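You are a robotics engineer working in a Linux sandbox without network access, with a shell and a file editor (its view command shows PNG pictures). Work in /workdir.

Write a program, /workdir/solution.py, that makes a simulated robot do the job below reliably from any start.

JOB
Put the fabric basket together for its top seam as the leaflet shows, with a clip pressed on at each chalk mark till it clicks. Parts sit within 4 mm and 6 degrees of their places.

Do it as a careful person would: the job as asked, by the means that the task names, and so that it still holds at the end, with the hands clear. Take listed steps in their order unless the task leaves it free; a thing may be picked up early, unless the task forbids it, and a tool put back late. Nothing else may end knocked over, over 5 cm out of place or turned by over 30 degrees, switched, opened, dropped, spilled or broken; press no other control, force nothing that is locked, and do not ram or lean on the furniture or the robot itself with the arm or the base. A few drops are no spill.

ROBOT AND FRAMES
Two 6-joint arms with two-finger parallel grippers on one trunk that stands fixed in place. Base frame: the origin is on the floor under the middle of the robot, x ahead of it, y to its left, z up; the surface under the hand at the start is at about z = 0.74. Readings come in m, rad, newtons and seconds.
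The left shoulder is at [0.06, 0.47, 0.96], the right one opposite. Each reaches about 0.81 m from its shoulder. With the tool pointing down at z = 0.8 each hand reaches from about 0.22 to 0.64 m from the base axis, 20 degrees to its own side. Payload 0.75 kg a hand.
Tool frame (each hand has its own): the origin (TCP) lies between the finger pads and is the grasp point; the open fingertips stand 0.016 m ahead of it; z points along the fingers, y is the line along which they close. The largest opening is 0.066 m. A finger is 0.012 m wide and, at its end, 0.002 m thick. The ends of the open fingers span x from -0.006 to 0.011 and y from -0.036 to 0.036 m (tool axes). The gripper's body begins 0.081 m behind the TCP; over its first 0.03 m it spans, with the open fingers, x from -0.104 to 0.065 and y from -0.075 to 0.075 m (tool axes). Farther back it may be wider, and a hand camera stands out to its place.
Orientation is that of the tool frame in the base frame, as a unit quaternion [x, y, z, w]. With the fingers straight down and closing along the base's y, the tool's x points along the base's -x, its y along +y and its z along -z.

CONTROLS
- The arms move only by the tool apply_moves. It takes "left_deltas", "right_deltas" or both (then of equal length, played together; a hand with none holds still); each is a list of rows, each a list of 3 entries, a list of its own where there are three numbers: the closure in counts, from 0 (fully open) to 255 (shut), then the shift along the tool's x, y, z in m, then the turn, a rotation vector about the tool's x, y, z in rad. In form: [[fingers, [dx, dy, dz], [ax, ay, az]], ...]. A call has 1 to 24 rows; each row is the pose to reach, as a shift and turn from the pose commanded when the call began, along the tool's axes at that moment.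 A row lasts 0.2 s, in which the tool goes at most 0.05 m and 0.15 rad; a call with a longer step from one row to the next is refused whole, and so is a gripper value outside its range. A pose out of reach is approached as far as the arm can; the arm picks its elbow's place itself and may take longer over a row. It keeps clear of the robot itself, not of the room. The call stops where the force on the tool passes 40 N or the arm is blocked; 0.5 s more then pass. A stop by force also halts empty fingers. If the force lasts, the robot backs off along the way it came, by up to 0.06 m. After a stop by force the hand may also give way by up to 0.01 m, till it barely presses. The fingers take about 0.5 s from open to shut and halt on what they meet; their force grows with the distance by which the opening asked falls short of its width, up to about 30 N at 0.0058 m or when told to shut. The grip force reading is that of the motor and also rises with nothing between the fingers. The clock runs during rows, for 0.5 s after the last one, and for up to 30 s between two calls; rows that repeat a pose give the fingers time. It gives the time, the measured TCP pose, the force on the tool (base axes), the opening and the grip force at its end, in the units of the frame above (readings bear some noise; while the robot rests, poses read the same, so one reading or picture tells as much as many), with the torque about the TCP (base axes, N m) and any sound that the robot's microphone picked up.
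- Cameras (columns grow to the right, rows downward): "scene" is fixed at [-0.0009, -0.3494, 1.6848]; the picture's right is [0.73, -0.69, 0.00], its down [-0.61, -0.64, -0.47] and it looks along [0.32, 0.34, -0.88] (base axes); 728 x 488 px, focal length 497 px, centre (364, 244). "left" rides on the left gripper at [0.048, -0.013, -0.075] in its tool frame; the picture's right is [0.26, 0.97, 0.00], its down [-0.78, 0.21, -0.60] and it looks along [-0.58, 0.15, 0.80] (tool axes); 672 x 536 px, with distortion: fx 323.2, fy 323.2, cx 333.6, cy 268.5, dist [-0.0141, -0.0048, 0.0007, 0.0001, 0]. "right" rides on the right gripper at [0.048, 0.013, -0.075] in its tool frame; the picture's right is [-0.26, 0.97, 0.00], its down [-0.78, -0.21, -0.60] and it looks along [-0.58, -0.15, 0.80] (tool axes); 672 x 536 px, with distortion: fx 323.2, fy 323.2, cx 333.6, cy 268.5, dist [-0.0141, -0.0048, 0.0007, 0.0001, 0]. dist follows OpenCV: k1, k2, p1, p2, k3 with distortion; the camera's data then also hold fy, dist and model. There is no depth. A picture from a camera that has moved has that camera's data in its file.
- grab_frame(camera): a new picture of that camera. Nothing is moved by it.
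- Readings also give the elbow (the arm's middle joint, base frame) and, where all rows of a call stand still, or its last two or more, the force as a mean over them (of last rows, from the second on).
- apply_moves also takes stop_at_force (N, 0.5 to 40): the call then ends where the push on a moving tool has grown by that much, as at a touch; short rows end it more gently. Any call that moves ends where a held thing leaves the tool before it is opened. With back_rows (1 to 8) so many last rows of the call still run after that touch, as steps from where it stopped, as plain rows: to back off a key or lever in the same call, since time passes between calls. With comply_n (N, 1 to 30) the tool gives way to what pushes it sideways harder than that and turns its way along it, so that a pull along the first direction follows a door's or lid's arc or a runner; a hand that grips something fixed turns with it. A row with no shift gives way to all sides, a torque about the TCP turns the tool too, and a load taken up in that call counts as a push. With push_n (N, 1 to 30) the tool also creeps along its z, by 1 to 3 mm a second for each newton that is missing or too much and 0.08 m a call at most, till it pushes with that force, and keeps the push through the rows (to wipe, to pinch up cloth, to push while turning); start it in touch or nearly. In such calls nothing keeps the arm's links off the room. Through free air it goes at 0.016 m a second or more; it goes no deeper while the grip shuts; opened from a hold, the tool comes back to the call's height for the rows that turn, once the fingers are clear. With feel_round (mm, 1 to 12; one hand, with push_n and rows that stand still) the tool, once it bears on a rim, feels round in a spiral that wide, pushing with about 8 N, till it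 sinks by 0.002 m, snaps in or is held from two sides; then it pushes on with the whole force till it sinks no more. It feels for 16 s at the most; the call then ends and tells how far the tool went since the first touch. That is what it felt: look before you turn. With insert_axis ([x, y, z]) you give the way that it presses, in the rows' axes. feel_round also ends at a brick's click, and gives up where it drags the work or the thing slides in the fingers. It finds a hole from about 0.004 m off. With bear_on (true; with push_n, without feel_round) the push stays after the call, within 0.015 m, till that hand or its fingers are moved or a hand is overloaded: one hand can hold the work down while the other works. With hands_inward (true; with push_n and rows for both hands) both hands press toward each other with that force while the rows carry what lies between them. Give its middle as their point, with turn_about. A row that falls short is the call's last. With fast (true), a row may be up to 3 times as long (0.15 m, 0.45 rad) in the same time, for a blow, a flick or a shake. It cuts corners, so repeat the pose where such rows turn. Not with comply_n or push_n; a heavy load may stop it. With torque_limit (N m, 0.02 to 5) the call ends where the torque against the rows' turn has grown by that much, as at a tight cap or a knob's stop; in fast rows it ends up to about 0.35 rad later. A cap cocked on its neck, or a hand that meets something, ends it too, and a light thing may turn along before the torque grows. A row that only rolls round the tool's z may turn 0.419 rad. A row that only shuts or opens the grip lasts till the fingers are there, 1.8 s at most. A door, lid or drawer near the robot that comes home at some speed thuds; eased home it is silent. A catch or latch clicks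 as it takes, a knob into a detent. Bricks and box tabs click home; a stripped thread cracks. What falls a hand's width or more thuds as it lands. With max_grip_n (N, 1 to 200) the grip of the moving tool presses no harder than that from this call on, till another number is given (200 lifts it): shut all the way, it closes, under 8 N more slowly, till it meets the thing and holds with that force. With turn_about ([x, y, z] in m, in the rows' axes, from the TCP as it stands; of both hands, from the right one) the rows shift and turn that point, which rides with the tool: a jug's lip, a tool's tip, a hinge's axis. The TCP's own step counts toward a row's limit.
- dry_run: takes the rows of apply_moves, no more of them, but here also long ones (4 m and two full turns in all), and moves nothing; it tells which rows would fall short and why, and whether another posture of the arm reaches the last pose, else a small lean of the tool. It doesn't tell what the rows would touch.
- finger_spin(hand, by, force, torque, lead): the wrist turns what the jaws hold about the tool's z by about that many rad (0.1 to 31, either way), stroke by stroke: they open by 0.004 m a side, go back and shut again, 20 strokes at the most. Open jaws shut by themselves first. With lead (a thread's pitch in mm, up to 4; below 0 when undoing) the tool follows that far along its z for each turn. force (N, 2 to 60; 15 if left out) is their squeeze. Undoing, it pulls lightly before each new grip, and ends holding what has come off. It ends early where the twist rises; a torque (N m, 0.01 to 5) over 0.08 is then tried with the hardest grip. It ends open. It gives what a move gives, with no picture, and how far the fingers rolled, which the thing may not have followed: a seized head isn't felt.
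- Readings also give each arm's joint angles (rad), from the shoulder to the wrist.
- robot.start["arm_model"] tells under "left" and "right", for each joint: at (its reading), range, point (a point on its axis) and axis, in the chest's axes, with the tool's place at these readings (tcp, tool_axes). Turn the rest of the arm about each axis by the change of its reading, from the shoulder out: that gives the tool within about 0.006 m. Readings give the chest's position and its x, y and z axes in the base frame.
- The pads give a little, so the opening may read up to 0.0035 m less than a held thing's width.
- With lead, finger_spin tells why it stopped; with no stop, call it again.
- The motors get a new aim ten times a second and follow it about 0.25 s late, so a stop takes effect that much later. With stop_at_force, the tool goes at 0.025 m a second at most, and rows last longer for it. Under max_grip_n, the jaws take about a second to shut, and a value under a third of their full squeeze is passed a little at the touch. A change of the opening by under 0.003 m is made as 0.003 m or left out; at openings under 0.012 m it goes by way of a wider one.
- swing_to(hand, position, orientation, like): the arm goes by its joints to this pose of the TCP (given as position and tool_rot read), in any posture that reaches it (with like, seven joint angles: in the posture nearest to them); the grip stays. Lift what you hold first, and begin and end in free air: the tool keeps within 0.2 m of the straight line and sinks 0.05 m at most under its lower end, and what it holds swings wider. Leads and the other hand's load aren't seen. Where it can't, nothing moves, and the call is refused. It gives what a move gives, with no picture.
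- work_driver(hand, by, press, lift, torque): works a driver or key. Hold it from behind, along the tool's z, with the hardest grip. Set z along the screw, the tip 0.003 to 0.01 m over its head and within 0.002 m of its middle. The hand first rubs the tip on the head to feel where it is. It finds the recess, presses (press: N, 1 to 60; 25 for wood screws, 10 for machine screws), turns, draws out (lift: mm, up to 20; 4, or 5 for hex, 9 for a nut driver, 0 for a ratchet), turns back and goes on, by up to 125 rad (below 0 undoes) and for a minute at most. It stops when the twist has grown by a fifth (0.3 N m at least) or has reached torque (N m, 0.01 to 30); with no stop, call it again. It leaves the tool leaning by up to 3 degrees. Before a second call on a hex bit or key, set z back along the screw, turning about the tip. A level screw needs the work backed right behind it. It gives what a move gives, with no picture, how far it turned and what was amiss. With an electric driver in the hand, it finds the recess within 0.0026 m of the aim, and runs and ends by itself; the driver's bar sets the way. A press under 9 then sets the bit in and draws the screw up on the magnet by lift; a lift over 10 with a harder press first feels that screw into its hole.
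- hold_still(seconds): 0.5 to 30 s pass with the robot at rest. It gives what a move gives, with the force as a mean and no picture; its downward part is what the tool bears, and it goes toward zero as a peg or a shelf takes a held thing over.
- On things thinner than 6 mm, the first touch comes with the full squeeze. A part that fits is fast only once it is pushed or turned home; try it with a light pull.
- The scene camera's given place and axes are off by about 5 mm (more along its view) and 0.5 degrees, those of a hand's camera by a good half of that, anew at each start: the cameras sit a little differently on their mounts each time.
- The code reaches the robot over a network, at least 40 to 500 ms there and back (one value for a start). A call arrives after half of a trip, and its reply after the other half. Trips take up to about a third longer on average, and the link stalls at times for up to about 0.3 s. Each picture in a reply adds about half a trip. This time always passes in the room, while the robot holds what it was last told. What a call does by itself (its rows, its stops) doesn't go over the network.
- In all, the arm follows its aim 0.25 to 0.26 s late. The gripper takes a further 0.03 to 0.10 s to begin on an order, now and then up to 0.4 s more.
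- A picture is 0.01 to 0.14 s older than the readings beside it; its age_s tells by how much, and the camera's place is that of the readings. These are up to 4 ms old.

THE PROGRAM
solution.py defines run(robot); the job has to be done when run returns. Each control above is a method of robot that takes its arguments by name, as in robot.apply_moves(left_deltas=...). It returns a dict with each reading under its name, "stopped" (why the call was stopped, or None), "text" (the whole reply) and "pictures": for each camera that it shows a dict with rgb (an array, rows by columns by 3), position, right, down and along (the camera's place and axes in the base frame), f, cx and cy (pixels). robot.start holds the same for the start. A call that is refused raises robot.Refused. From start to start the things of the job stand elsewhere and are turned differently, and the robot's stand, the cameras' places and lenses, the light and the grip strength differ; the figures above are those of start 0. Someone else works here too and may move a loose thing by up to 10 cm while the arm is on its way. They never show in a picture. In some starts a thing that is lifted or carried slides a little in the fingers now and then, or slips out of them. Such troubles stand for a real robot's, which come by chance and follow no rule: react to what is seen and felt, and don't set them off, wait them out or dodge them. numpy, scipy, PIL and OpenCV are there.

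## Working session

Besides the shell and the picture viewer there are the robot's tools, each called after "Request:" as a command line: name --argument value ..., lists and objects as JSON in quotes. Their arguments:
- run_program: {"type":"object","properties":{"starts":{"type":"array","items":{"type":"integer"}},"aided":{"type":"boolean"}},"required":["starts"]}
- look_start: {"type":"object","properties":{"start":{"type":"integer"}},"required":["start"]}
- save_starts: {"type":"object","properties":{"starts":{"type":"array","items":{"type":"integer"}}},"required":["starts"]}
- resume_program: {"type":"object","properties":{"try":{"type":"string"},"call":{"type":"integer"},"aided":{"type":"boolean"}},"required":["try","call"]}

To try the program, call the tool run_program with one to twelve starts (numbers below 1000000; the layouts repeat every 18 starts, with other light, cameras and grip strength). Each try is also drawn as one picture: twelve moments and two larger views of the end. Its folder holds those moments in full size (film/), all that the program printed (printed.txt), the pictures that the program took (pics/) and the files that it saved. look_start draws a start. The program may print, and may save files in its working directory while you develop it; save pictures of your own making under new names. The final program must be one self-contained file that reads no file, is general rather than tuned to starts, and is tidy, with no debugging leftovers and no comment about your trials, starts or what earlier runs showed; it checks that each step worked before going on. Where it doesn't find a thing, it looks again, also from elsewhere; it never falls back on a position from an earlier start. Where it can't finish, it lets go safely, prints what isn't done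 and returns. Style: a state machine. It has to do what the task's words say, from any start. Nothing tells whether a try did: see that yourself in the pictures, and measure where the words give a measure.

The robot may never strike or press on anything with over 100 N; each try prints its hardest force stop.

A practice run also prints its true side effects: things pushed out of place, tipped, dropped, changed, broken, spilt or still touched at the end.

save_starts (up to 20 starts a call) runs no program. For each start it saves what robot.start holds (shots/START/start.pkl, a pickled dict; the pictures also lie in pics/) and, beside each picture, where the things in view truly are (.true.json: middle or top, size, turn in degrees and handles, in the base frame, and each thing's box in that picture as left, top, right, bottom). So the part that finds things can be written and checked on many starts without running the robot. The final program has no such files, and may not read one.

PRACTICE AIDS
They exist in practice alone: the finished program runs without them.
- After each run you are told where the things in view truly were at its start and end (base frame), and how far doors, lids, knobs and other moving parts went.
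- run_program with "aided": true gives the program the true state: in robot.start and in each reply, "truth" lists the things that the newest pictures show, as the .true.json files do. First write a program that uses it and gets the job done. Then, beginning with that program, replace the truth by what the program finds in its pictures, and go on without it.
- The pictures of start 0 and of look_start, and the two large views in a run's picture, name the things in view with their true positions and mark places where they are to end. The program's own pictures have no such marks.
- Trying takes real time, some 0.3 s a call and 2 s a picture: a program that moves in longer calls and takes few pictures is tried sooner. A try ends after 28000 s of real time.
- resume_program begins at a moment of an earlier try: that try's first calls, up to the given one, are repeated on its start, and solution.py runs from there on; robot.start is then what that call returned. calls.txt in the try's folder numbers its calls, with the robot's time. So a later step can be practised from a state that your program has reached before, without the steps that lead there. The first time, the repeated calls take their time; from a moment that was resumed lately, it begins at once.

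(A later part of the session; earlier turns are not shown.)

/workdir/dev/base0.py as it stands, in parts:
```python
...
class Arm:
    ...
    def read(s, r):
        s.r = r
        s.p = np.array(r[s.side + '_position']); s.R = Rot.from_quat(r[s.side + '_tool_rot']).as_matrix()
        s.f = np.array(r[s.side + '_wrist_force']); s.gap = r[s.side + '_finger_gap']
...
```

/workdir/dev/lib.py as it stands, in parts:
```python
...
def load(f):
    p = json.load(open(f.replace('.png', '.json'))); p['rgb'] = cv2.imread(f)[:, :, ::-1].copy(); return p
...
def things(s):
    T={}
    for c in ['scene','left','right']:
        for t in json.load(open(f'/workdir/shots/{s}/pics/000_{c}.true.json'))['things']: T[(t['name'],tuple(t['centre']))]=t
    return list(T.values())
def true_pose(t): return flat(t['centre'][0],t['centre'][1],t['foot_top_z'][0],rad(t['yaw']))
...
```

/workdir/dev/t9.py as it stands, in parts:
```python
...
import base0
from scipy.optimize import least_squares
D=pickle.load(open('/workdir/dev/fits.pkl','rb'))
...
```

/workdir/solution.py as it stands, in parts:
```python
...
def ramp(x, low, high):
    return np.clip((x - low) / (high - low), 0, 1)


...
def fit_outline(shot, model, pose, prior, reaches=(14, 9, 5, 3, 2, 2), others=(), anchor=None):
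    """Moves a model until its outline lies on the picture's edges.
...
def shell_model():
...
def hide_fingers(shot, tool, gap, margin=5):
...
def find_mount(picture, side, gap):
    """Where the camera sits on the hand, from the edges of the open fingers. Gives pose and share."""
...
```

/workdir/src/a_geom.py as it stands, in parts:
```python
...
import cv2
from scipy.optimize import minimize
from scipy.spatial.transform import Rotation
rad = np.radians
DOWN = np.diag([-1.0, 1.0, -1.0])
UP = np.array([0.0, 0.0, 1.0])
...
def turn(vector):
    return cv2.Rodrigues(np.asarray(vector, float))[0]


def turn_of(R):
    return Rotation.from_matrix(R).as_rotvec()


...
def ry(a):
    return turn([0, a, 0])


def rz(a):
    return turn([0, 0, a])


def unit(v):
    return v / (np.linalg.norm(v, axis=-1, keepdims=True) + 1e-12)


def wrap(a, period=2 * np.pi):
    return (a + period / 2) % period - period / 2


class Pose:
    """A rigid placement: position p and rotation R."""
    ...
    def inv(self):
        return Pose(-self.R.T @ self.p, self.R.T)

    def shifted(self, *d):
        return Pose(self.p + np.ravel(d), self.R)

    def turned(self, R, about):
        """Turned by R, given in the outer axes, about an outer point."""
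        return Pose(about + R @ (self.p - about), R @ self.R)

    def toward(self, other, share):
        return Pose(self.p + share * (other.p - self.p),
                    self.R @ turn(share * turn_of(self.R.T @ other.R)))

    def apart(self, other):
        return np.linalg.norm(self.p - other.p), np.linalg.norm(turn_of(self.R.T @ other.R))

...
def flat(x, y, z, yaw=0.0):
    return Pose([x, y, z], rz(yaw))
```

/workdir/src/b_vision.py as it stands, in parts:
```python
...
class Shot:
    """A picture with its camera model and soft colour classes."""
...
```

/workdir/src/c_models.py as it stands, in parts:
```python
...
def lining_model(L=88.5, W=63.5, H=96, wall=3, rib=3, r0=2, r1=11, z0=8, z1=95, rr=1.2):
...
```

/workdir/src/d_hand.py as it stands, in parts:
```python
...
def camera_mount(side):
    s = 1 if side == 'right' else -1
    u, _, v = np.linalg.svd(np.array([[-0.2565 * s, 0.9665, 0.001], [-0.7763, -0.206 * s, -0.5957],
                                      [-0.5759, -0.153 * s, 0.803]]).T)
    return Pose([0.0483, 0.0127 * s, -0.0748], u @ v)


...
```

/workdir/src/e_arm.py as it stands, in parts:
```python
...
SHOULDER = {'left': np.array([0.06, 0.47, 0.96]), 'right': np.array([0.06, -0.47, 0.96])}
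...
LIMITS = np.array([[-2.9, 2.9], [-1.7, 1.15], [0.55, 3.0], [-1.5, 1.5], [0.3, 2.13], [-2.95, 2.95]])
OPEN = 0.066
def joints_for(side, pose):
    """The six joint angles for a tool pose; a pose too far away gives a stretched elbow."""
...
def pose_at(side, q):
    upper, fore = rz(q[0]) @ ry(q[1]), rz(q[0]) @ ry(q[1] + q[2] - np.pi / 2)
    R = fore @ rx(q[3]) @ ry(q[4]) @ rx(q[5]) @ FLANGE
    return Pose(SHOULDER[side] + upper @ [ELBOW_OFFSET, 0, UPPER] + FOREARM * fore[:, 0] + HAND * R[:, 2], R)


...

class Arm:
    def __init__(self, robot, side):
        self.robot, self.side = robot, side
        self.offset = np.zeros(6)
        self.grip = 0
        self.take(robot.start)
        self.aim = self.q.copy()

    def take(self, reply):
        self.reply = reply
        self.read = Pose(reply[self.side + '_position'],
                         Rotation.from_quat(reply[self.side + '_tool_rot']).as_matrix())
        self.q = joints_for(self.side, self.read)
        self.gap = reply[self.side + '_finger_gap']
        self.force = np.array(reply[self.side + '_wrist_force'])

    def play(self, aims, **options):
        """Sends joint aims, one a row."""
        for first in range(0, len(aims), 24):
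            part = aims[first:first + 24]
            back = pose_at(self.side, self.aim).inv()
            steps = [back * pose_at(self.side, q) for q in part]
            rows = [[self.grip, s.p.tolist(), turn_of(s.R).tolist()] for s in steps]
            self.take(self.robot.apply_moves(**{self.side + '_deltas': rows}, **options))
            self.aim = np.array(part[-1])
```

View /workdir/v/a.png

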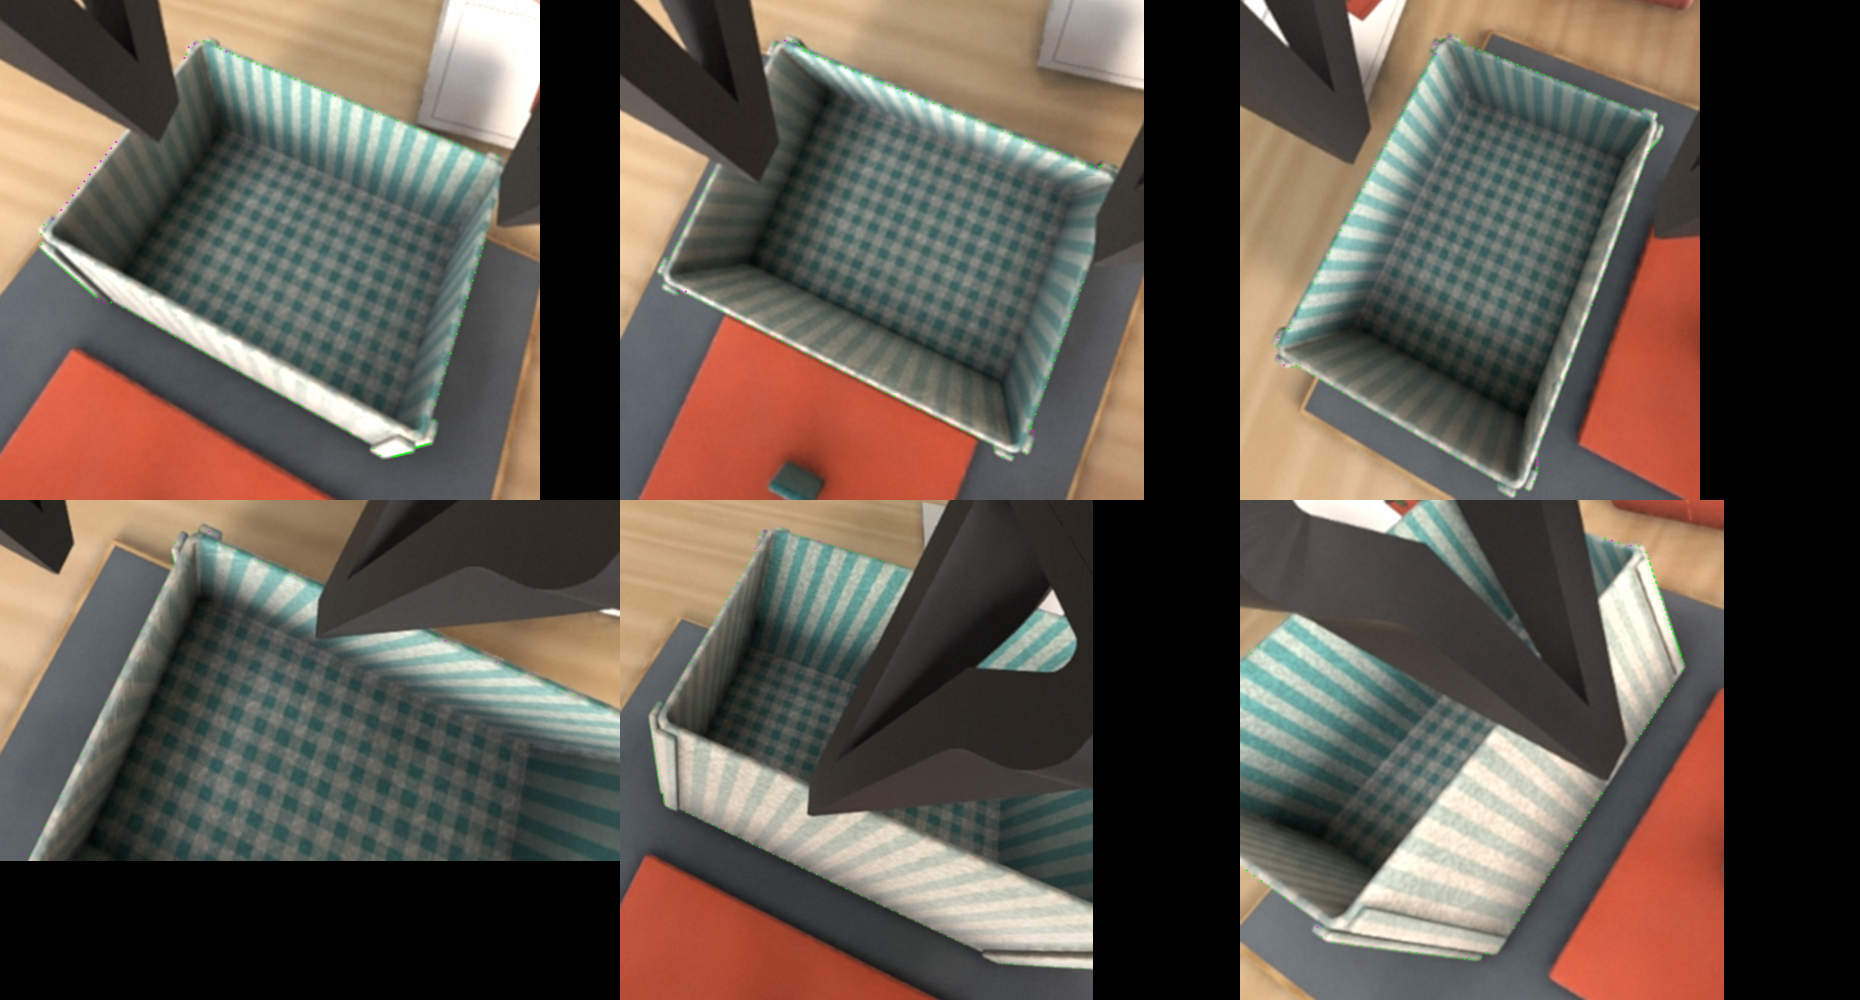

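```bash
cd /workdir; cat > dev/t11.py <<'E'
exec(open('/workdir/dev/lib.py').read())
for s in range(18):
    T=things(s); g=lambda n:[t for t in T if t['name']==n]
    f=lambda t:f"({t['centre'][0]:.3f},{t['centre'][1]:.3f},{t['yaw']:.0f})"
    h=g('basket handle'); off=(h[0]['centre'][0]-0.419,max(x['centre'][1] for x in h)+0.138)
    sh=g('basket shell')[0]
    print(s,f'off {off[0]:.2f},{off[1]:.2f}','shell',f(sh),'lin',*map(f,g('striped lining')),'pad',*map(f,g('base pad')),'| clips',' '.join(f"({t['centre'][0]-off[0]:.2f},{t['centre'][1]-off[1]:.2f}{'' if t['tilt']<5 else ' T%d'%t['tilt']}{' R' if abs(t['centre'][2]-0.769)<0.002 else ''})" for t in g('binding clip')))
E
python dev/t11.py
```

```text
0 off 0.00,0.00 shell (0.435,0.065,-92) lin (0.470,0.367,-99) pad (0.322,0.390,-99) | clips (0.33,0.01 T99) (0.34,-0.16) (0.36,-0.24 R) (0.37,-0.35) (0.24,-0.09) (0.25,-0.22) (0.28,-0.24)
1 off 0.00,0.00 shell (0.415,0.081,-77) lin (0.517,0.458,120) pad (0.334,0.374,-89) | clips (0.39,-0.09) (0.36,-0.18 R) (0.36,-0.24 R) (0.39,-0.31) (0.34,-0.13) (0.32,-0.21) (0.30,-0.24 R)
2 off 0.05,-0.05 shell (0.480,0.038,-73) lin (0.566,0.418,138) pad (0.379,0.324,-88) | clips (0.33,-0.09) (0.36,-0.18 R) (0.36,-0.24 R) (0.33,-0.31) (0.27,-0.08) (0.27,-0.18) (0.24,-0.24 T99)
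3 off 0.00,0.00 shell (0.440,0.083,-84) lin (0.490,0.365,-94) pad (0.301,0.312,-103) | clips (0.43,-0.04 T90) (0.38,-0.16) (0.36,-0.24 R) (0.39,-0.30) (0.30,-0.01 T90) (0.33,-0.20) (0.28,-0.21)
4 off 0.10,0.00 shell (0.496,0.075,-76) lin (0.571,0.364,-93) pad (0.422,0.372,-93) | clips (0.36,-0.08) (0.36,-0.18 R) (0.36,-0.24 R) (0.34,-0.27) (0.23,-0.07) (0.32,-0.15) (0.28,-0.20)
5 off 0.10,0.00 shell (0.488,0.072,-96) lin (0.579,0.353,-70) pad (0.415,0.352,-89) | clips (0.32,-0.04 T99) (0.31,-0.16) (0.36,-0.24 R) (0.30,-0.35) (0.24,-0.04) (0.24,-0.18) (0.28,-0.21)
6 off 0.10,0.00 shell (0.507,0.080,-90) lin (0.583,0.353,-88) pad (0.415,0.320,-88) | clips (0.41,-0.04) (0.38,-0.13) (0.36,-0.24 R) (0.34,-0.31) (0.33,-0.02 T96) (0.24,-0.17 T99) (0.27,-0.22)
7 off 0.00,0.00 shell (0.428,0.070,-85) lin (0.475,0.358,-97) pad (0.326,0.375,-97) | clips (0.36,-0.12 R) (0.34,-0.16) (0.36,-0.24 R) (0.33,-0.35) (0.30,-0.12 R) (0.28,-0.20) (0.30,-0.24 R)
8 off 0.00,0.00 shell (0.435,0.094,-72) lin (0.519,0.454,77) pad (0.331,0.370,-90) | clips (0.38,-0.07) (0.34,-0.17) (0.36,-0.24 R) (0.39,-0.34) (0.25,-0.08) (0.28,-0.14) (0.28,-0.30)
9 off 0.05,-0.05 shell (0.463,0.027,-116) lin (0.518,0.317,-95) pad (0.369,0.329,-95) | clips (0.39,-0.11) (0.34,-0.20) (0.36,-0.24 R) (0.34,-0.31) (0.24,-0.11) (0.25,-0.22) (0.32,-0.27)
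10 off 0.05,0.00 shell (0.450,0.069,-91) lin (0.532,0.357,-90) pad (0.382,0.356,-90) | clips (0.39,-0.10) (0.38,-0.15) (0.36,-0.24 R) (0.35,-0.34) (0.29,-0.07) (0.23,-0.15) (0.24,-0.28)
11 off 0.00,0.00 shell (0.435,0.081,-88) lin (0.471,0.411,-95) pad (0.319,0.368,-90) | clips (0.39,-0.05) (0.33,-0.21) (0.36,-0.24 R) (0.31,-0.28) (0.27,-0.04) (0.28,-0.17) (0.28,-0.24)
12 off 0.00,0.00 shell (0.411,0.062,-94) lin (0.495,0.444,87) pad (0.325,0.384,-100) | clips (0.44,-0.07) (0.36,-0.18 R) (0.36,-0.24 R) (0.39,-0.34) (0.22,-0.02 T99) (0.28,-0.15) (0.33,-0.22)
13 off 0.05,-0.05 shell (0.445,0.053,-98) lin (0.557,0.411,9) pad (0.373,0.385,-96) | clips (0.32,-0.09) (0.39,-0.15) (0.36,-0.24 R) (0.30,-0.39 T90) (0.28,-0.08) (0.28,-0.19) (0.24,-0.26 T99)
14 off 0.05,-0.05 shell (0.482,0.047,-90) lin (0.521,0.313,-92) pad (0.371,0.319,-92) | clips (0.34,-0.12) (0.36,-0.18 R) (0.36,-0.24 R) (0.44,-0.30) (0.30,-0.12 R) (0.28,-0.18) (0.24,-0.25 T99)
15 off 0.00,0.00 shell (0.437,0.062,-99) lin (0.485,0.391,-91) pad (0.317,0.343,108) | clips (0.35,-0.03 T180) (0.34,-0.14) (0.36,-0.24 R) (0.39,-0.29) (0.24,-0.06) (0.24,-0.13) (0.28,-0.18)
16 off 0.05,-0.05 shell (0.485,0.013,-77) lin (0.531,0.320,-90) pad (0.366,0.410,-67) | clips (0.38,-0.13) (0.33,-0.19) (0.36,-0.24 R) (0.36,-0.30 R) (0.25,0.01 T99) (0.27,-0.21) (0.27,-0.28)
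17 off 0.05,-0.05 shell (0.485,0.047,-86) lin (0.562,0.321,-86) pad (0.381,0.315,-88) | clips (0.37,-0.04) (0.36,-0.18 R) (0.36,-0.24 R) (0.36,-0.30 R) (0.28,-0.07) (0.34,-0.11) (0.24,-0.21 T90)
```

```bash
cd /workdir; cat > dev/t12.py <<'E'
exec(open('/workdir/dev/lib.py').read())
D=pickle.load(open('/workdir/dev/fits.pkl','rb'))
for d in D[:16]:
    sh=Shot(d['pic']); m=Pose(*d['tool']).inv()*sh.read
    print(d['side'],m.p*1000,np.degrees(turn_of(m.R@camera_mount(d['side']).R.T)),d['pic'].get('age_s'))
print({k:v for k,v in D[0]['pic'].items() if k!='rgb'})
log=pickle.load(open('/workdir/runs/007_start0/log.pkl','rb'))
for l in log[:8]:
    m=Pose(l['p'],l['R']).inv()*Shot(l['pic']).read; print(l['p']*1000,m.p*1000,np.degrees(turn_of(m.R@camera_mount(l['side']).R.T)))
E
python dev/t12.py
```

```text
left [ 48.67 -12.85 -74.69] [ 0.1  -0.18  0.04] 0.021
left [ 48.71 -12.36 -73.98] [ 0.04 -0.25  0.05] 0.047
left [ 48.45 -13.12 -74.3 ] [-0.08 -0.1   0.15] 0.045
left [ 48.72 -14.09 -73.61] [ 0.08 -0.24  0.06] 0.015
left [ 48.01 -12.99 -74.07] [-0.13 -0.06  0.13] 0.017
left [ 48.97 -12.76 -74.55] [-0.09 -0.09 -0.07] 0.035
left [ 48.52 -13.1  -73.75] [ 0.05 -0.21 -0.02] 0.023
left [ 48.44 -13.05 -74.11] [-0.07 -0.19 -0.17] 0.045
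left [ 48.86 -12.07 -74.52] [-0.02  0.16  0.07] 0.017
right [ 47.73  11.73 -75.41] [ 0.06 -0.12 -0.06] 0.031
right [ 48.41  12.17 -75.72] [-0.11 -0.1  -0.05] 0.046
right [ 47.54  12.23 -75.33] [ 0.12 -0.25  0.04] 0.039
right [ 47.26  11.84 -75.06] [-0.04 -0.15  0.03] 0.034
right [ 47.57  11.8  -75.7 ] [ 0.01 -0.07 -0.01] 0.014
right [ 48.33  11.51 -74.42] [ 0.16 -0.21 -0.18] 0.035
right [ 48.48  11.81 -75.11] [ 0.02  0.02 -0.01] 0.041
{'position': array([0.34, 0.03, 1.07]), 'right': array([-0.25,  0.97, -0.  ]), 'down': array([0.78, 0.21, 0.59]), 'along': array([ 0.57,  0.15, -0.81]), 'f': 323.2, 'cx': 333.6, 'cy': 268.5, 'fy': 323.2, 'dist': array([-0.01, -0.  ,  0.  ,  0.  ,  0.  ]), 'model': 'radial', 'age_s': 0.021}
[447.6 548.5 994.1] [ 48.76 -12.55 -74.18] [-0.03 -0.03  0.05]
[447.9 548.5 994.1] [ 48.77 -12.41 -74.08] [-0.02 -0.1   0.06]
[448.4 548.4 993.9] [ 48.6  -12.16 -74.11] [ 0.08 -0.08  0.07]
[447.6 548.5 994.4] [ 48.71 -12.32 -74.09] [ 0.06 -0.07  0.09]
[ 420.6 -448.7 1001.3] [ 48.2   11.61 -75.35] [-0.03 -0.11 -0.06]
[ 420.5 -448.7 1001.1] [ 48.1   11.61 -75.35] [-0.03 -0.09 -0.06]
[ 420.5 -448.7 1001. ] [ 48.1   11.61 -75.35] [-0.03 -0.06 -0.06]
[ 420.2 -448.7 1001. ] [ 47.95  11.61 -75.15] [-0.02 -0.16 -0.06]
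```

```bash
cd /workdir; python - <<'E'
s=open('src/e_arm.py').read()
s=s[:s.index('class Arm:')]+'''class Blocked(Exception):
    """A move was out of reach or was stopped on its way."""


class Arm:
    """One arm. Poses are true ones: the joints' offsets are learned from what its camera sees."""

    def __init__(self, robot, side):
        self.robot, self.side = robot, side
        self.offset = np.zeros(6)
        self.lag = np.zeros(6)
        self.stroke_lag = np.array([0, 0.004, 0.008, 0, -0.006, 0])
        self.mount = camera_mount(side)
        self.mounts, self.sightings = [], []
        self.grip = 0
        self.take(robot.start)
        self.aim = self.q.copy()

    def take(self, reply):
        self.reply = reply
        read = Pose(reply[self.side + '_position'], Rotation.from_quat(reply[self.side + '_tool_rot']).as_matrix())
        self.q = joints_for(self.side, read)
        self.gap = reply[self.side + '_finger_gap']
        self.force = np.array(reply[self.side + '_wrist_force'])

    @property
    def now(self):
        return pose_at(self.side, self.q + self.offset)

    @property
    def goal(self):
        return pose_at(self.side, self.aim - self.lag + self.offset)

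    def leeway(self, *poses):
        q = np.array([joints_for(self.side, pose) for pose in poses]) - self.offset
        return min((q - LIMITS[:, 0]).min(), (LIMITS[:, 1] - q).min())

    def play(self, aims, **options):
        """Sends joint aims, one a row; steps that are too long for a row are split."""
        path, last = [], self.aim
        for q in aims:
            far, angle = pose_at(self.side, last).apart(pose_at(self.side, q))
            n = int(max(far / 0.04, angle / 0.125, np.abs(q - last).max() / 0.2)) + 1
            path += [last + (q - last) * (i + 1) / n for i in range(n)]
            last = q
        for first in range(0, len(path), 24):
            part = path[first:first + 24]
            back = pose_at(self.side, self.aim).inv()
            steps = [back * pose_at(self.side, q) for q in part]
            rows = [[self.grip, s.p.tolist(), turn_of(s.R).tolist()] for s in steps]
            self.take(self.robot.apply_moves(**{self.side + '_deltas': rows}, **options))
            self.aim = np.array(part[-1])
            if self.reply['stopped']:
                self.aim = self.q + self.lag
                raise Blocked(self.reply['stopped'])

    def aim_for(self, pose):
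        if self.leeway(pose) < -0.05:
            raise Blocked('out of reach')
        return joints_for(self.side, pose) - self.offset + self.lag

    def straight(self, start, pose, step):
        far, angle = start.apart(pose)
        n = int(max(far, 0.25 * angle) / step) + 1
        return [self.aim_for(start.toward(pose, (i + 1) / n)) for i in range(n)]

    def line(self, *poses, step=0.02, **options):
        """Straight moves through the poses, with at most `step` metres a row."""
        self.play(sum((self.straight(a, b, step) for a, b in zip((self.goal,) + poses, poses)), []), **options)

    def travel(self, pose, height=0.93, step=0.03):
        """Up to a free height, across by the joints and down again."""
        start = self.goal
        ends = []
        for end in (start, pose):
            high = end.shifted(0, 0, max(0, height - end.p[2]))
            inward = unit((SHOULDER[self.side] - end.p) * [1, 1, 0])
            ends.append(next((p for p in (high.shifted(inward * d) for d in np.arange(0, 0.2, 0.01))
                              if self.leeway(p) >= 0), high))
        a, b = self.aim_for(ends[0]), self.aim_for(ends[1])
        far, angle = ends[0].apart(ends[1])
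        n = int(max(far, 0.25 * np.abs(a - b).max()) / step) + 1
        self.play(self.straight(start, ends[0], step) + [a + (b - a) * (i + 1) / n for i in range(n)]
                  + self.straight(ends[1], pose, step))

    def arrive(self, pose, point=(0, 0, 0), within=0.0007, rise=0.02, aside=0.005, tries=3):
        """Comes down onto a pose by a short stroke, which friction lets repeat well, till `point` is on its place."""
        sideways = unit(np.cross(UP, pose.p - SHOULDER[self.side]))
        for _ in range(tries):
            self.lag = self.stroke_lag
            start = pose.shifted(rise * UP + aside * (sideways + np.cross(UP, sideways)))
            self.play([self.aim_for(start)] * 2 + self.straight(start, pose, rise / 6))
            now = self.now
            miss, twist = pose(point) - now(point), turn_of(pose.R @ now.R.T)
            twist *= ramp(np.linalg.norm(twist), 0.004, 0.012)
            better = pose.turned(turn(twist), pose(point)).shifted(miss)
            self.stroke_lag = self.lag + 0.9 * (joints_for(self.side, better) - joints_for(self.side, pose))
            if np.linalg.norm(miss * [1, 1, 0.5]) < within and np.linalg.norm(twist) < 0.012:
                break
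        return np.linalg.norm(miss)

    def fingers(self, gap, rows=2, **options):
        self.grip = int(round(255 * (1 - min(gap, OPEN) / OPEN)))
        self.play([self.aim] * rows, **options)

    def look(self):
        picture = self.robot.grab_frame(camera=self.side)['pictures'][self.side]
        if self.gap > 0.064 and len(self.mounts) < 7:
            self.learn_mount(picture)
        shot = Shot(picture, self.now * self.mount)
        shot.q = self.q
        hide_fingers(shot, self.now, self.gap)
        return shot

    def learn_mount(self, picture):
        mount, share = find_mount(picture, self.side, self.gap)
        if share > 0.5:
            nominal = camera_mount(self.side).R
            self.mounts.append(np.r_[mount.p, turn_of(mount.R @ nominal.T)])
            x = np.median(self.mounts, 0)
            self.mount = Pose(x[:3], turn(x[3:]) @ nominal)

    def learn(self, shot, pose, level, name):
        """Refits the joints' offsets to all sightings of upright things, which stood still under one name."""
        seen = shot.camera.inv() * pose * Pose([0, 0, 0.1])
        self.sightings.append((name, level + 0.1, shot.q, seen))

        def misses(offset):
            groups = {}
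            for key, z, q, seen in self.sightings:
                groups.setdefault(key, []).append((pose_at(self.side, q + offset) * self.mount * seen, z))
            out = [offset / 0.025]
            for group in groups.values():
                v = np.array([np.r_[T.p - [0, 0, z], T.R[:2, 2], wrap(T.yaw - group[0][0].yaw, np.pi)] for T, z in group])
                out.append(((v - np.median(v, 0) * [1, 1, 0, 0, 0, 1]) / [0.001, 0.001, 0.001, 0.007, 0.007, 0.004]).ravel())
            return np.concatenate(out)

        self.offset = least_squares(misses, self.offset, loss='soft_l1', x_scale=0.01, max_nfev=15).x
        shot.camera = pose_at(self.side, shot.q + self.offset) * self.mount
        return shot.camera * seen * Pose([0, 0, -0.1])

    def view(self, point, distance, yaw, lean=0.0):
        """The tool pose that shows a point in the free part of the picture."""
        R = rz(yaw) @ ry(lean) @ DOWN
        sight = unit(self.mount.R @ [0, -0.2, 1])
        return Pose(point - R @ (self.mount.p + distance * sight), R)
'''
open('src/e_arm.py','w').write(s)
s=open('src/a_geom.py').read().replace("import minimize","import least_squares")
open('src/a_geom.py','w').write(s)
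E
cat > dev/xlib.py <<'E'


import pickle, time
np.set_printoptions(precision=2, suppress=True, linewidth=200)
def pp(T): return f"{T.p*1000} yaw {np.degrees(T.yaw):.1f} lean {np.degrees(T.R[:2,2])}"
NDRAW=[0]
def draw(shot, fits, name, k=2):
    im = cv2.resize(shot.rgb[:, :, ::-1].astype(np.uint8), None, fx=k, fy=k, interpolation=cv2.INTER_CUBIC)
    for f in fits:
        if not hasattr(f, 'debug'): continue
        for a, g in zip(f.debug[0], f.debug[2]):
            cv2.circle(im, tuple(((a + 0.5) * k * 16 - 8).astype(int).tolist()), 18, (0, 255, 0) if g else (255, 0, 255), -1, cv2.LINE_AA, 4)
    NDRAW[0]+=1
    cv2.imwrite(f'd{NDRAW[0]:03d}_{name}.jpg',im)
    m=shot.maps; shot.maps={}; rgb=shot.rgb; shot.rgb=rgb.astype(np.uint8); free=shot.free; shot.free=free.astype(np.uint8)
    pickle.dump((dict(shot.__dict__,camera=(shot.camera.p,shot.camera.R),read=None),[(f.pose.p,f.pose.R) for f in fits]),open(f'd{NDRAW[0]:03d}_{name}.pkl','wb')); shot.maps=m; shot.rgb=rgb; shot.free=free
def truth(robot,name,r=None):
    r=r or robot.start
    return [flat(t['centre'][0],t['centre'][1],t['foot_top_z'][0],rad(t['yaw'])) for t in r['truth'] if t['name']==name]
def tell(robot,names):
    r=robot.grab_frame(camera='scene')
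    for t in r['truth']:
        if any(n in t['name'] for n in names): print('   TRUE',t['name'],t['centre'],t['yaw'],t['tilt'],t['foot_top_z'])
def best_fit(shot,model,T,prior=(0.02,)*3+(0.05,)*3,others=()):
    best=None
    for dx,dy in ((0,0),(0.04,0),(-0.04,0),(0,0.04),(0,-0.04)):
        f=fit_outline(shot,model,T.turned(turn(shot.camera.R@[dx,dy,0]),shot.camera.p),prior,reaches=(18,12,7,4,2,2),others=others)
        if best is None or f.count>best.count: best=f
        if best.share>0.85: break
    return best
E
cat >> dev/lib.py <<'E'
def undraw(f):
    d,P=pickle.load(open(f,'rb')); sh=Shot.__new__(Shot); sh.__dict__=d; sh.rgb=sh.rgb.astype(np.float32); sh.free=sh.free.astype(np.float32); sh.camera=Pose(*d['camera'])
    return sh,[Pose(*p) for p in P]
E
cat > dev/x2.py <<'E'


def run(robot):
    L,R=Arm(robot,'left'),Arm(robot,'right')
    SH,LI=shell_model(),lining_model(89,64,96,2.5,2.7,2,10,7,95,0.8)
    S,=truth(robot,'basket shell'); N,=truth(robot,'striped lining')
    for A in (L,R): A.learn_mount(robot.start['pictures'][A.side])
    for y,t,d in ((0,0,0.25),(-90,0,0.25),(-45,-25,0.3),(45,-10,0.25)):
        L.travel(L.view(S([0,0,0.05]),d,rad(y),rad(t))); sh=L.look(); f=best_fit(sh,SH,S); S=L.learn(sh,f.pose,0.74,'shell')
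        print('shell',f.share,f.count,pp(S),np.degrees(L.offset))
    for y,t,d in ((0,0,0.25),(-90,0,0.25),(90,10,0.25),(-20,25,0.18)):
        L.travel(L.view(N([0,0,0.05]),d,rad(y),rad(t))); sh=L.look(); f=best_fit(sh,LI,N,(0.015,0.015,0.001,0.004,0.004,0.05)); N=f.pose; N=flat(*N.p[:2],0.748,N.yaw)
        print('lining',f.share,f.count,pp(f.pose)); draw(sh,[f],'lining')
    # grip the left short wall
    hold=Pose([-0.0877,0,0.086],rz(rad(90))@DOWN)
    G=N*hold; print(L.leeway(G),L.leeway(S*hold),L.leeway((S*hold).shifted(0,0,0.13)))
    L.fingers(0.03); L.travel(G.shifted(0,0,0.05)); print(L.arrive(G,rise=0.03))
    L.fingers(0); print('gap',L.gap); sh=L.look(); f=fit_outline(sh,LI,N,(0.003,)*3+(0.02,)*3); draw(sh,[f],'held'); print(f.share,pp(L.now.inv()*f.pose),pp(hold.inv()))
    R.travel(R.view(S([0,0,0.1]),0.33,rad(70),rad(-25)))
    L.line(G.shifted(0,0,0.13),step=0.015); print('gap',L.gap)
    sh=L.look(); f=fit_outline(sh,LI,L.now*hold.inv(),(0.003,)*3+(0.04,)*3); draw(sh,[f],'held'); print(f.share,pp(L.now.inv()*f.pose),pp(hold.inv()))
    tell(robot,['lining'])
    L.travel((S*hold).shifted(0,0,0.125),0.96,0.02); L.arrive((S*hold).shifted(0,0,0.112))
    sh=L.look(); f=fit_outline(sh,LI,L.now*hold.inv(),(0.003,)*3+(0.04,)*3); draw(sh,[f],'held'); print(f.share,pp(L.now.inv()*f.pose))
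    for it in range(3):
        sh=R.look(); fs=best_fit(sh,SH,S,others=((LI,L.now*hold.inv()),)); rel=S.inv()*L.now*hold.inv()
        fl=fit_outline(sh,LI,fs.pose*rel,(0.004,)*3+(0.04,)*3,others=((SH,fs.pose),)); draw(sh,[fs,fl],'obs')
        seen=fs.pose.inv()*fl.pose; print('obs',fs.share,fl.share,'exp',pp(rel),'seen',pp(seen))
        hold=seen.inv()*S.inv()*L.now
        print(L.arrive(S*Pose([0,0,0.106])*hold,point=hold.inv().p))
    tell(robot,['lining','shell'])
    for z in (0.098,0.09,0.08,0.06,0.04,0.028):
        L.line(S*Pose([0,0,z])*hold,step=0.003); print(z,pp(S.inv()*L.now*hold.inv()),L.force); draw(R.look(),[],'down'); tell(robot,['lining','shell'])
    L.fingers(0.012); tell(robot,['lining','shell'])
    L.line(L.goal.shifted(0,0,0.06)); L.fingers(1); tell(robot,['lining','shell'])
    R.travel(Pose([0.35,-0.35,1.0],DOWN))
    for P,y,t,d in (((0,0,0.1),-60,15,0.2),((-0.08,-0.06,0.1),-45,15,0.11),((-0.08,0.06,0.1),-45,15,0.11),((0,-0.06,0.1),-90,22,0.11),((-0.09,0,0.1),0,22,0.11)):
        try: L.travel(L.view(S(P),d,rad(y),rad(t)),0.9); draw(L.look(),[],'in')
        except Blocked as e: print(e)
E
cat > dev/mk.sh <<'E'
#!/bin/bash
cd /workdir; cat src/[a-f]_*.py dev/xlib.py "$@" > solution.py; python -c "import ast;ast.parse(open('solution.py').read())"; wc -l solution.py
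E
dev/mk.sh dev/x2.py
```

```text
664 solution.py
```

Request:
run_program --starts '[0]' --aided true

```text
start 0: the program crashed; ended at 10 s after 6 calls; force stops 0; side effects: none; picture: runs/009_start0/film.png
truly, at the start (base frame, m): basket shell middle [0.435, 0.065, 0.79], turned -92.0 degrees; striped lining middle [0.47, 0.367, 0.796], turned -99.0 degrees; base pad middle [0.322, 0.39, 0.765], turned -99.0 degrees; long stiffener middle [0.523, -0.148, 0.794], turned -90.0 degrees; short stiffener middle [0.522, -0.3, 0.777], turned -90.0 degrees; basket handle middle [0.419, -0.138, 0.8], turned -90.0 degrees; long stiffener middle [0.473, -0.148, 0.794], turned -90.0 degrees; short stiffener middle [0.472, -0.3, 0.777], turned -90.0 degrees; basket handle middle [0.419, -0.282, 0.8], turned -90.0 degrees; binding clip middle [0.325, 0.012, 0.749], turned -173.0 degrees; binding clip middle [0.335, -0.157, 0.764], turned 87.0 degrees; binding clip middle [0.359, -0.24, 0.769], turned -90.0 degrees; binding clip middle [0.367, -0.354, 0.764], turned 47.0 degrees; binding clip middle [0.245, -0.09, 0.756], turned -21.0 degrees; binding clip middle [0.25, -0.223, 0.756], turned 94.0 degrees; binding clip middle [0.279, -0.244, 0.764], turned -5.0 degrees
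truly, at the end (base frame, m): basket shell middle [0.435, 0.065, 0.79], turned -92.0 degrees; striped lining middle [0.47, 0.367, 0.796], turned -99.0 degrees; base pad middle [0.322, 0.39, 0.765], turned -99.0 degrees; long stiffener middle [0.523, -0.148, 0.794], turned -90.0 degrees; short stiffener middle [0.522, -0.3, 0.777], turned -90.0 degrees; basket handle middle [0.419, -0.138, 0.8], turned -90.0 degrees; long stiffener middle [0.473, -0.148, 0.794], turned -90.0 degrees; short stiffener middle [0.472, -0.3, 0.777], turned -90.0 degrees; basket handle middle [0.419, -0.282, 0.8], turned -90.0 degrees; binding clip middle [0.325, 0.012, 0.749], turned -173.0 degrees; binding clip middle [0.335, -0.157, 0.764], turned 87.0 degrees; binding clip middle [0.359, -0.24, 0.769], turned -90.0 degrees; binding clip middle [0.367, -0.354, 0.764], turned 47.0 degrees; binding clip middle [0.245, -0.09, 0.756], turned -21.0 degrees; binding clip middle [0.25, -0.223, 0.756], turned 94.0 degrees; binding clip middle [0.279, -0.244, 0.764], turned -5.0 degrees
shell 0.9757085020242915 241 [435.43  61.68 740.01] yaw -93.3 lean [-0.04 -0.08] [ 0.   -0.32 -0.41 -1.49 -0.52 -0.02]
shell 0.7639751552795031 123 [437.16  61.8  740.16] yaw -93.0 lean [0.27 0.04] [-0.   -0.02 -0.32 -1.3  -1.03 -0.35]
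shell 0.9308755760368663 202 [438.37  60.96 739.93] yaw -92.9 lean [-0.23  0.02] [-0.    0.23 -0.25 -1.4  -1.27 -0.44]
Traceback (most recent call last):
  File "solution.py", line 634, in run
    L.travel(L.view(S([0,0,0.05]),d,rad(y),rad(t))); sh=L.look(); f=best_fit(sh,SH,S); S=L.learn(sh,f.pose,0.74,'shell')
    ~~~~~~~~^^^^^^^^^^^^^^^^^^^^^^^^^^^^^^^^^^^^^^^
  File "solution.py", line 533, in travel
    + self.straight(ends[1], pose, step))
      ~~~~~~~~~~~~~^^^^^^^^^^^^^^^^^^^^^
  File "solution.py", line 514, in straight
    return [self.aim_for(start.toward(pose, (i + 1) / n)) for i in range(n)]
            ~~~~~~~~~~~~^^^^^^^^^^^^^^^^^^^^^^^^^^^^^^^^^
  File "solution.py", line 508, in aim_for
    raise Blocked('out of reach')
<run_path>.Blocked: out of reach
```

```bash
cd /workdir; sed -i 's/(-45,-25,0.3),(45,-10,0.25)/(-45,-25,0.3),(0,-25,0.22)/; s/(90,10,0.25),(-20,25,0.18)/(90,10,0.25),(-20,15,0.2)/' dev/x2.py; dev/mk.sh dev/x2.py; python - <<'E'
exec(open('/workdir/dev/lib.py').read())
class Rb: start=pickle.load(open('/workdir/shots/0/start.pkl','rb'))
L,R=Arm(Rb,'left'),Arm(Rb,'right')
T={t['name']:true_pose(t) for t in things(0)}; S=T['basket shell']; N=T['striped lining']
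for y,t,d in ((0,0,0.25),(-90,0,0.25),(-45,-25,0.3),(0,-25,0.22)): print(L.leeway(L.view(S([0,0,0.05]),d,rad(y),rad(t))))
for y,t,d in ((0,0,0.25),(-90,0,0.25),(90,10,0.25),(-20,15,0.2)): print(L.leeway(L.view(N([0,0,0.05]),d,rad(y),rad(t))))
hold=Pose([-0.0877,0,0.086],rz(rad(90))@DOWN); print(pp(N*hold),L.leeway(N*hold),L.leeway(S*hold),L.leeway((S*hold).shifted(0,0,0.13)))
V=R.view(S([0,0,0.1]),0.33,rad(70),rad(-25)); print(R.leeway(V),pp(V))
E
```

```text
664 solution.py
0.44691194763861397
0.607483323272311
0.3402891835287733
0.665807211210217
0.9083759023192106
0.8811592190448054
0.8500533540988993
0.6416604305777747
[483.72 453.62 834.  ] yaw 171.0 lean [0. 0.] 0.6524901602194577 0.5070349402871757 0.6499366484931659
0.6672469365017017 [ 353.3   -90.49 1005.6 ] yaw -110.0 lean [ 8.28 22.75]
```

Request:
run_program --starts '[0]' --aided true

```text
start 0: the program crashed; ended at 101 s after 66 calls; force stops 0; side effects: basket lining is still touched; picture: runs/010_start0/film.png
truly, at the start (base frame, m): basket shell middle [0.435, 0.065, 0.79], turned -92.0 degrees; striped lining middle [0.47, 0.367, 0.796], turned -99.0 degrees; base pad middle [0.322, 0.39, 0.765], turned -99.0 degrees; long stiffener middle [0.523, -0.148, 0.794], turned -90.0 degrees; short stiffener middle [0.522, -0.3, 0.777], turned -90.0 degrees; basket handle middle [0.419, -0.138, 0.8], turned -90.0 degrees; long stiffener middle [0.473, -0.148, 0.794], turned -90.0 degrees; short stiffener middle [0.472, -0.3, 0.777], turned -90.0 degrees; basket handle middle [0.419, -0.282, 0.8], turned -90.0 degrees; binding clip middle [0.325, 0.012, 0.749], turned -173.0 degrees; binding clip middle [0.335, -0.157, 0.764], turned 87.0 degrees; binding clip middle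 [0.359, -0.24, 0.769], turned -90.0 degrees; binding clip middle [0.367, -0.354, 0.764], turned 47.0 degrees; binding clip middle [0.245, -0.09, 0.756], turned -21.0 degrees; binding clip middle [0.25, -0.223, 0.756], turned 94.0 degrees; binding clip middle [0.279, -0.244, 0.764], turned -5.0 degrees
truly, at the end (base frame, m): basket shell middle [0.433, 0.068, 0.79], turned -92.0 degrees; striped lining middle [0.434, 0.067, 0.863], turned -92.0 degrees; base pad middle [0.322, 0.39, 0.765], turned -99.0 degrees; long stiffener middle [0.523, -0.148, 0.794], turned -90.0 degrees; short stiffener middle [0.522, -0.3, 0.777], turned -90.0 degrees; basket handle middle [0.419, -0.138, 0.8], turned -90.0 degrees; long stiffener middle [0.473, -0.148, 0.794], turned -90.0 degrees; short stiffener middle [0.472, -0.3, 0.777], turned -90.0 degrees; basket handle middle [0.419, -0.282, 0.8], turned -90.0 degrees; binding clip middle [0.325, 0.012, 0.749], turned -173.0 degrees; binding clip middle [0.335, -0.157, 0.764], turned 87.0 degrees; binding clip middle [0.359, -0.24, 0.769], turned -90.0 degrees; binding clip middle [0.245, -0.09, 0.756], turned -21.0 degrees; binding clip middle [0.25, -0.223, 0.756], turned 94.0 degrees; binding clip middle [0.279, -0.244, 0.764], turned -5.0 degrees; basket leaflet middle [0.688, 0.102, 0.873], turned -90.0 degrees
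1463417 0.8953488372093024 exp [ -0.61   0.02 106.61] yaw 0.1 lean [0.   0.06] seen [  4.31   2.34 107.94] yaw -0.0 lean [ 0.18 -0.93]
0.0016105897430354294
   TRUE basket shell [0.432, 0.074, 0.79] -92.0 0 [0.74, 0.84]
   TRUE striped lining [0.436, 0.07, 0.887] -92.0 1 [0.837, 0.937]
0.098 [  1.79   2.65 101.12] yaw -0.0 lean [-0.17 -0.51] [1.1 0.7 3.8]
   TRUE basket shell [0.434, 0.073, 0.792] -93.0 1 [0.74, 0.844]
   TRUE striped lining [0.436, 0.068, 0.884] -92.0 3 [0.831, 0.936]
0.09 [ 2.46  2.68 93.8 ] yaw 0.0 lean [-0.39 -0.64] [ 1.4 -0.5  4.2]
   TRUE basket shell [0.434, 0.072, 0.795] -93.0 3 [0.74, 0.849]
   TRUE striped lining [0.436, 0.067, 0.88] -92.0 5 [0.824, 0.936]
0.08 [ 2.45  2.16 84.17] yaw 0.1 lean [-0.38 -0.53] [ 0.4 -0.6  5.5]
   TRUE basket shell [0.434, 0.07, 0.797] -93.0 4 [0.74, 0.854]
   TRUE striped lining [0.436, 0.066, 0.875] -92.0 8 [0.814, 0.936]
0.06 [ 0.69  5.06 69.8 ] yaw -0.3 lean [-0.82 -0.92] [2.1 2.7 8.8]
   TRUE basket shell [0.436, 0.068, 0.794] -94.0 2 [0.74, 0.848]
   TRUE striped lining [0.438, 0.067, 0.868] -93.0 13 [0.8, 0.935]
0.04 [ 1.83  6.73 55.74] yaw -0.1 lean [-1.02 -1.06] [-2.1  3.7 17.7]
   TRUE basket shell [0.437, 0.064, 0.79] -94.0 0 [0.74, 0.84]
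   TRUE striped lining [0.439, 0.065, 0.861] -93.0 18 [0.787, 0.934]
0.028 [ 4.47  7.24 44.5 ] yaw -0.4 lean [-1.35 -1.31] [-1.7  2.6 15.9]
   TRUE basket shell [0.437, 0.063, 0.79] -94.0 0 [0.74, 0.84]
   TRUE striped lining [0.438, 0.063, 0.855] -93.0 21 [0.777, 0.934]
   TRUE basket shell [0.437, 0.065, 0.79] -94.0 0 [0.74, 0.84]
   TRUE striped lining [0.437, 0.065, 0.855] -94.0 22 [0.776, 0.934]
Traceback (most recent call last):
  File "solution.py", line 660, in run
    L.line(L.goal.shifted(0,0,0.06)); L.fingers(1); tell(robot,['lining','shell'])
    ~~~~~~^^^^^^^^^^^^^^^^^^^^^^^^^^
  File "solution.py", line 518, in line
    self.play(sum((self.straight(a, b, step) for a, b in zip((self.goal,) + poses, poses)), []), **options)
    ~~~~~~~~~^^^^^^^^^^^^^^^^^^^^^^^^^^^^^^^^^^^^^^^^^^^^^^^^^^^^^^^^^^^^^^^^^^^^^^^^^^^^^^^^^^^^^^^^^^^^^^
  File "solution.py", line 504, in play
    raise Blocked(self.reply['stopped'])
<run_path>.Blocked: stopped in row 4 (left hand): the held thing left the tool; the commanded pose is now the measured one
```

```bash
cd /workdir; R=runs/010_start0; head -32 $R/printed.txt | cut -c1-200; ls $R | tr '\n' ' '; python dev/mont.py $R/d00[5-9]*.jpg $R/d010*.jpg $R/d011*.jpg $R/d013*.jpg $R/d016*.jpg -c 3 -s 0.45
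```

```text
shell 0.97165991902834 240 [435.58  62.01 740.01] yaw -93.3 lean [-0.04 -0.08] [ 0.   -0.25 -0.37 -1.5  -0.55 -0.02]
shell 0.7894736842105263 120 [437.24  61.57 740.15] yaw -92.9 lean [0.31 0.04] [-0.    0.07 -0.4  -1.3  -1.04 -0.47]
shell 0.9305555555555556 201 [438.24  60.96 739.99] yaw -93.0 lean [-0.25 -0.07] [-0.    0.26 -0.3  -1.44 -1.24 -0.4 ]
shell 0.9152542372881356 216 [437.61  61.44 740.43] yaw -92.9 lean [-0.36 -0.05] [-0.01  0.28 -0.32 -1.53 -1.24 -0.36]
lining 0.9102564102564102 142 [475.21 361.94 746.04] yaw -99.2 lean [-0.11  0.09]
lining 0.9551282051282052 149 [474.1  360.48 745.34] yaw -99.4 lean [0.06 0.18]
lining 0.8571428571428571 108 [472.81 362.85 744.91] yaw -99.6 lean [-0.05  0.02]
lining 0.8333333333333334 95 [474.56 360.83 745.85] yaw -99.5 lean [0.04 0.04]
0.685163988473505 0.49969023631042253 0.6281794455100538
0.0013943052525044778
gap 0.002
0.9230769230769231 [ -1.37 -87.15  84.83] yaw -90.2 lean [ 0.06 -0.07] [ -0.  -87.7  86. ] yaw -90.0 lean [0. 0.]
gap 0.002
0.9230769230769231 [ -1.11 -87.53  85.35] yaw -90.3 lean [-0.24  0.21] [ -0.  -87.7  86. ] yaw -90.0 lean [0. 0.]
   TRUE striped lining [0.468, 0.367, 0.912] -99.0 1 [0.862, 0.962]
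0.9285714285714286 [ -0.58 -88.54  85.75] yaw -90.6 lean [-0.12 -0.63]
obs 0.5702479338842975 0.375 exp [ -0.85   0.36 111.4 ] yaw -0.2 lean [-0.09  0.17] seen [  5.87  -8.9  108.74] yaw 1.1 lean [ 1.98 -3.66]
0.0013647004479065213
obs 0.4074074074074074 0.9325153374233128 exp [  0.45   1.1  106.67] yaw 0.2 lean [-0.18 -0.08] seen [ -7.67  10.79 116.75] yaw -1.5 lean [-1.31  3.22]
0.000861410926765172
obs 0.39634146341463417 0.8953488372093024 exp [ -0.61   0.02 106.61] yaw 0.1 lean [0.   0.06] seen [  4.31   2.34 107.94] yaw -0.0 lean [ 0.18 -0.93]
0.0016105897430354294
   TRUE basket shell [0.432, 0.074, 0.79] -92.0 0 [0.74, 0.84]
   TRUE striped lining [0.436, 0.07, 0.887] -92.0 1 [0.837, 0.937]
0.098 [  1.79   2.65 101.12] yaw -0.0 lean [-0.17 -0.51] [1.1 0.7 3.8]
   TRUE basket shell [0.434, 0.073, 0.792] -93.0 1 [0.74, 0.844]
   TRUE striped lining [0.436, 0.068, 0.884] -92.0 3 [0.831, 0.936]
0.09 [ 2.46  2.68 93.8 ] yaw 0.0 lean [-0.39 -0.64] [ 1.4 -0.5  4.2]
   TRUE basket shell [0.434, 0.072, 0.795] -93.0 3 [0.74, 0.849]
   TRUE striped lining [0.436, 0.067, 0.88] -92.0 5 [0.824, 0.936]
0.08 [ 2.45  2.16 84.17] yaw 0.1 lean [-0.38 -0.53] [ 0.4 -0.6  5.5]
   TRUE basket shell [0.434, 0.07, 0.797] -93.0 4 [0.74, 0.854]
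calls.txt d001_lining.jpg d001_lining.pkl d002_lining.jpg d002_lining.pkl d003_lining.jpg d003_lining.pkl d004_lining.jpg d004_lining.pkl d005_held.jpg d005_held.pkl d006_held.jpg d006_held.pkl d007_held.jpg d007_held.pkl d008_obs.jpg d008_obs.pkl d009_obs.jpg d009_obs.pkl d010_obs.jpg d010_obs.pkl d011_down.jpg d011_down.pkl d012_down.jpg d012_down.pkl d013_down.jpg d013_down.pkl d014_down.jpg d014_down.pkl d015_down.jpg d015_down.pkl d016_down.jpg d016_down.pkl film film.png pics printed.txt solution.py 
```

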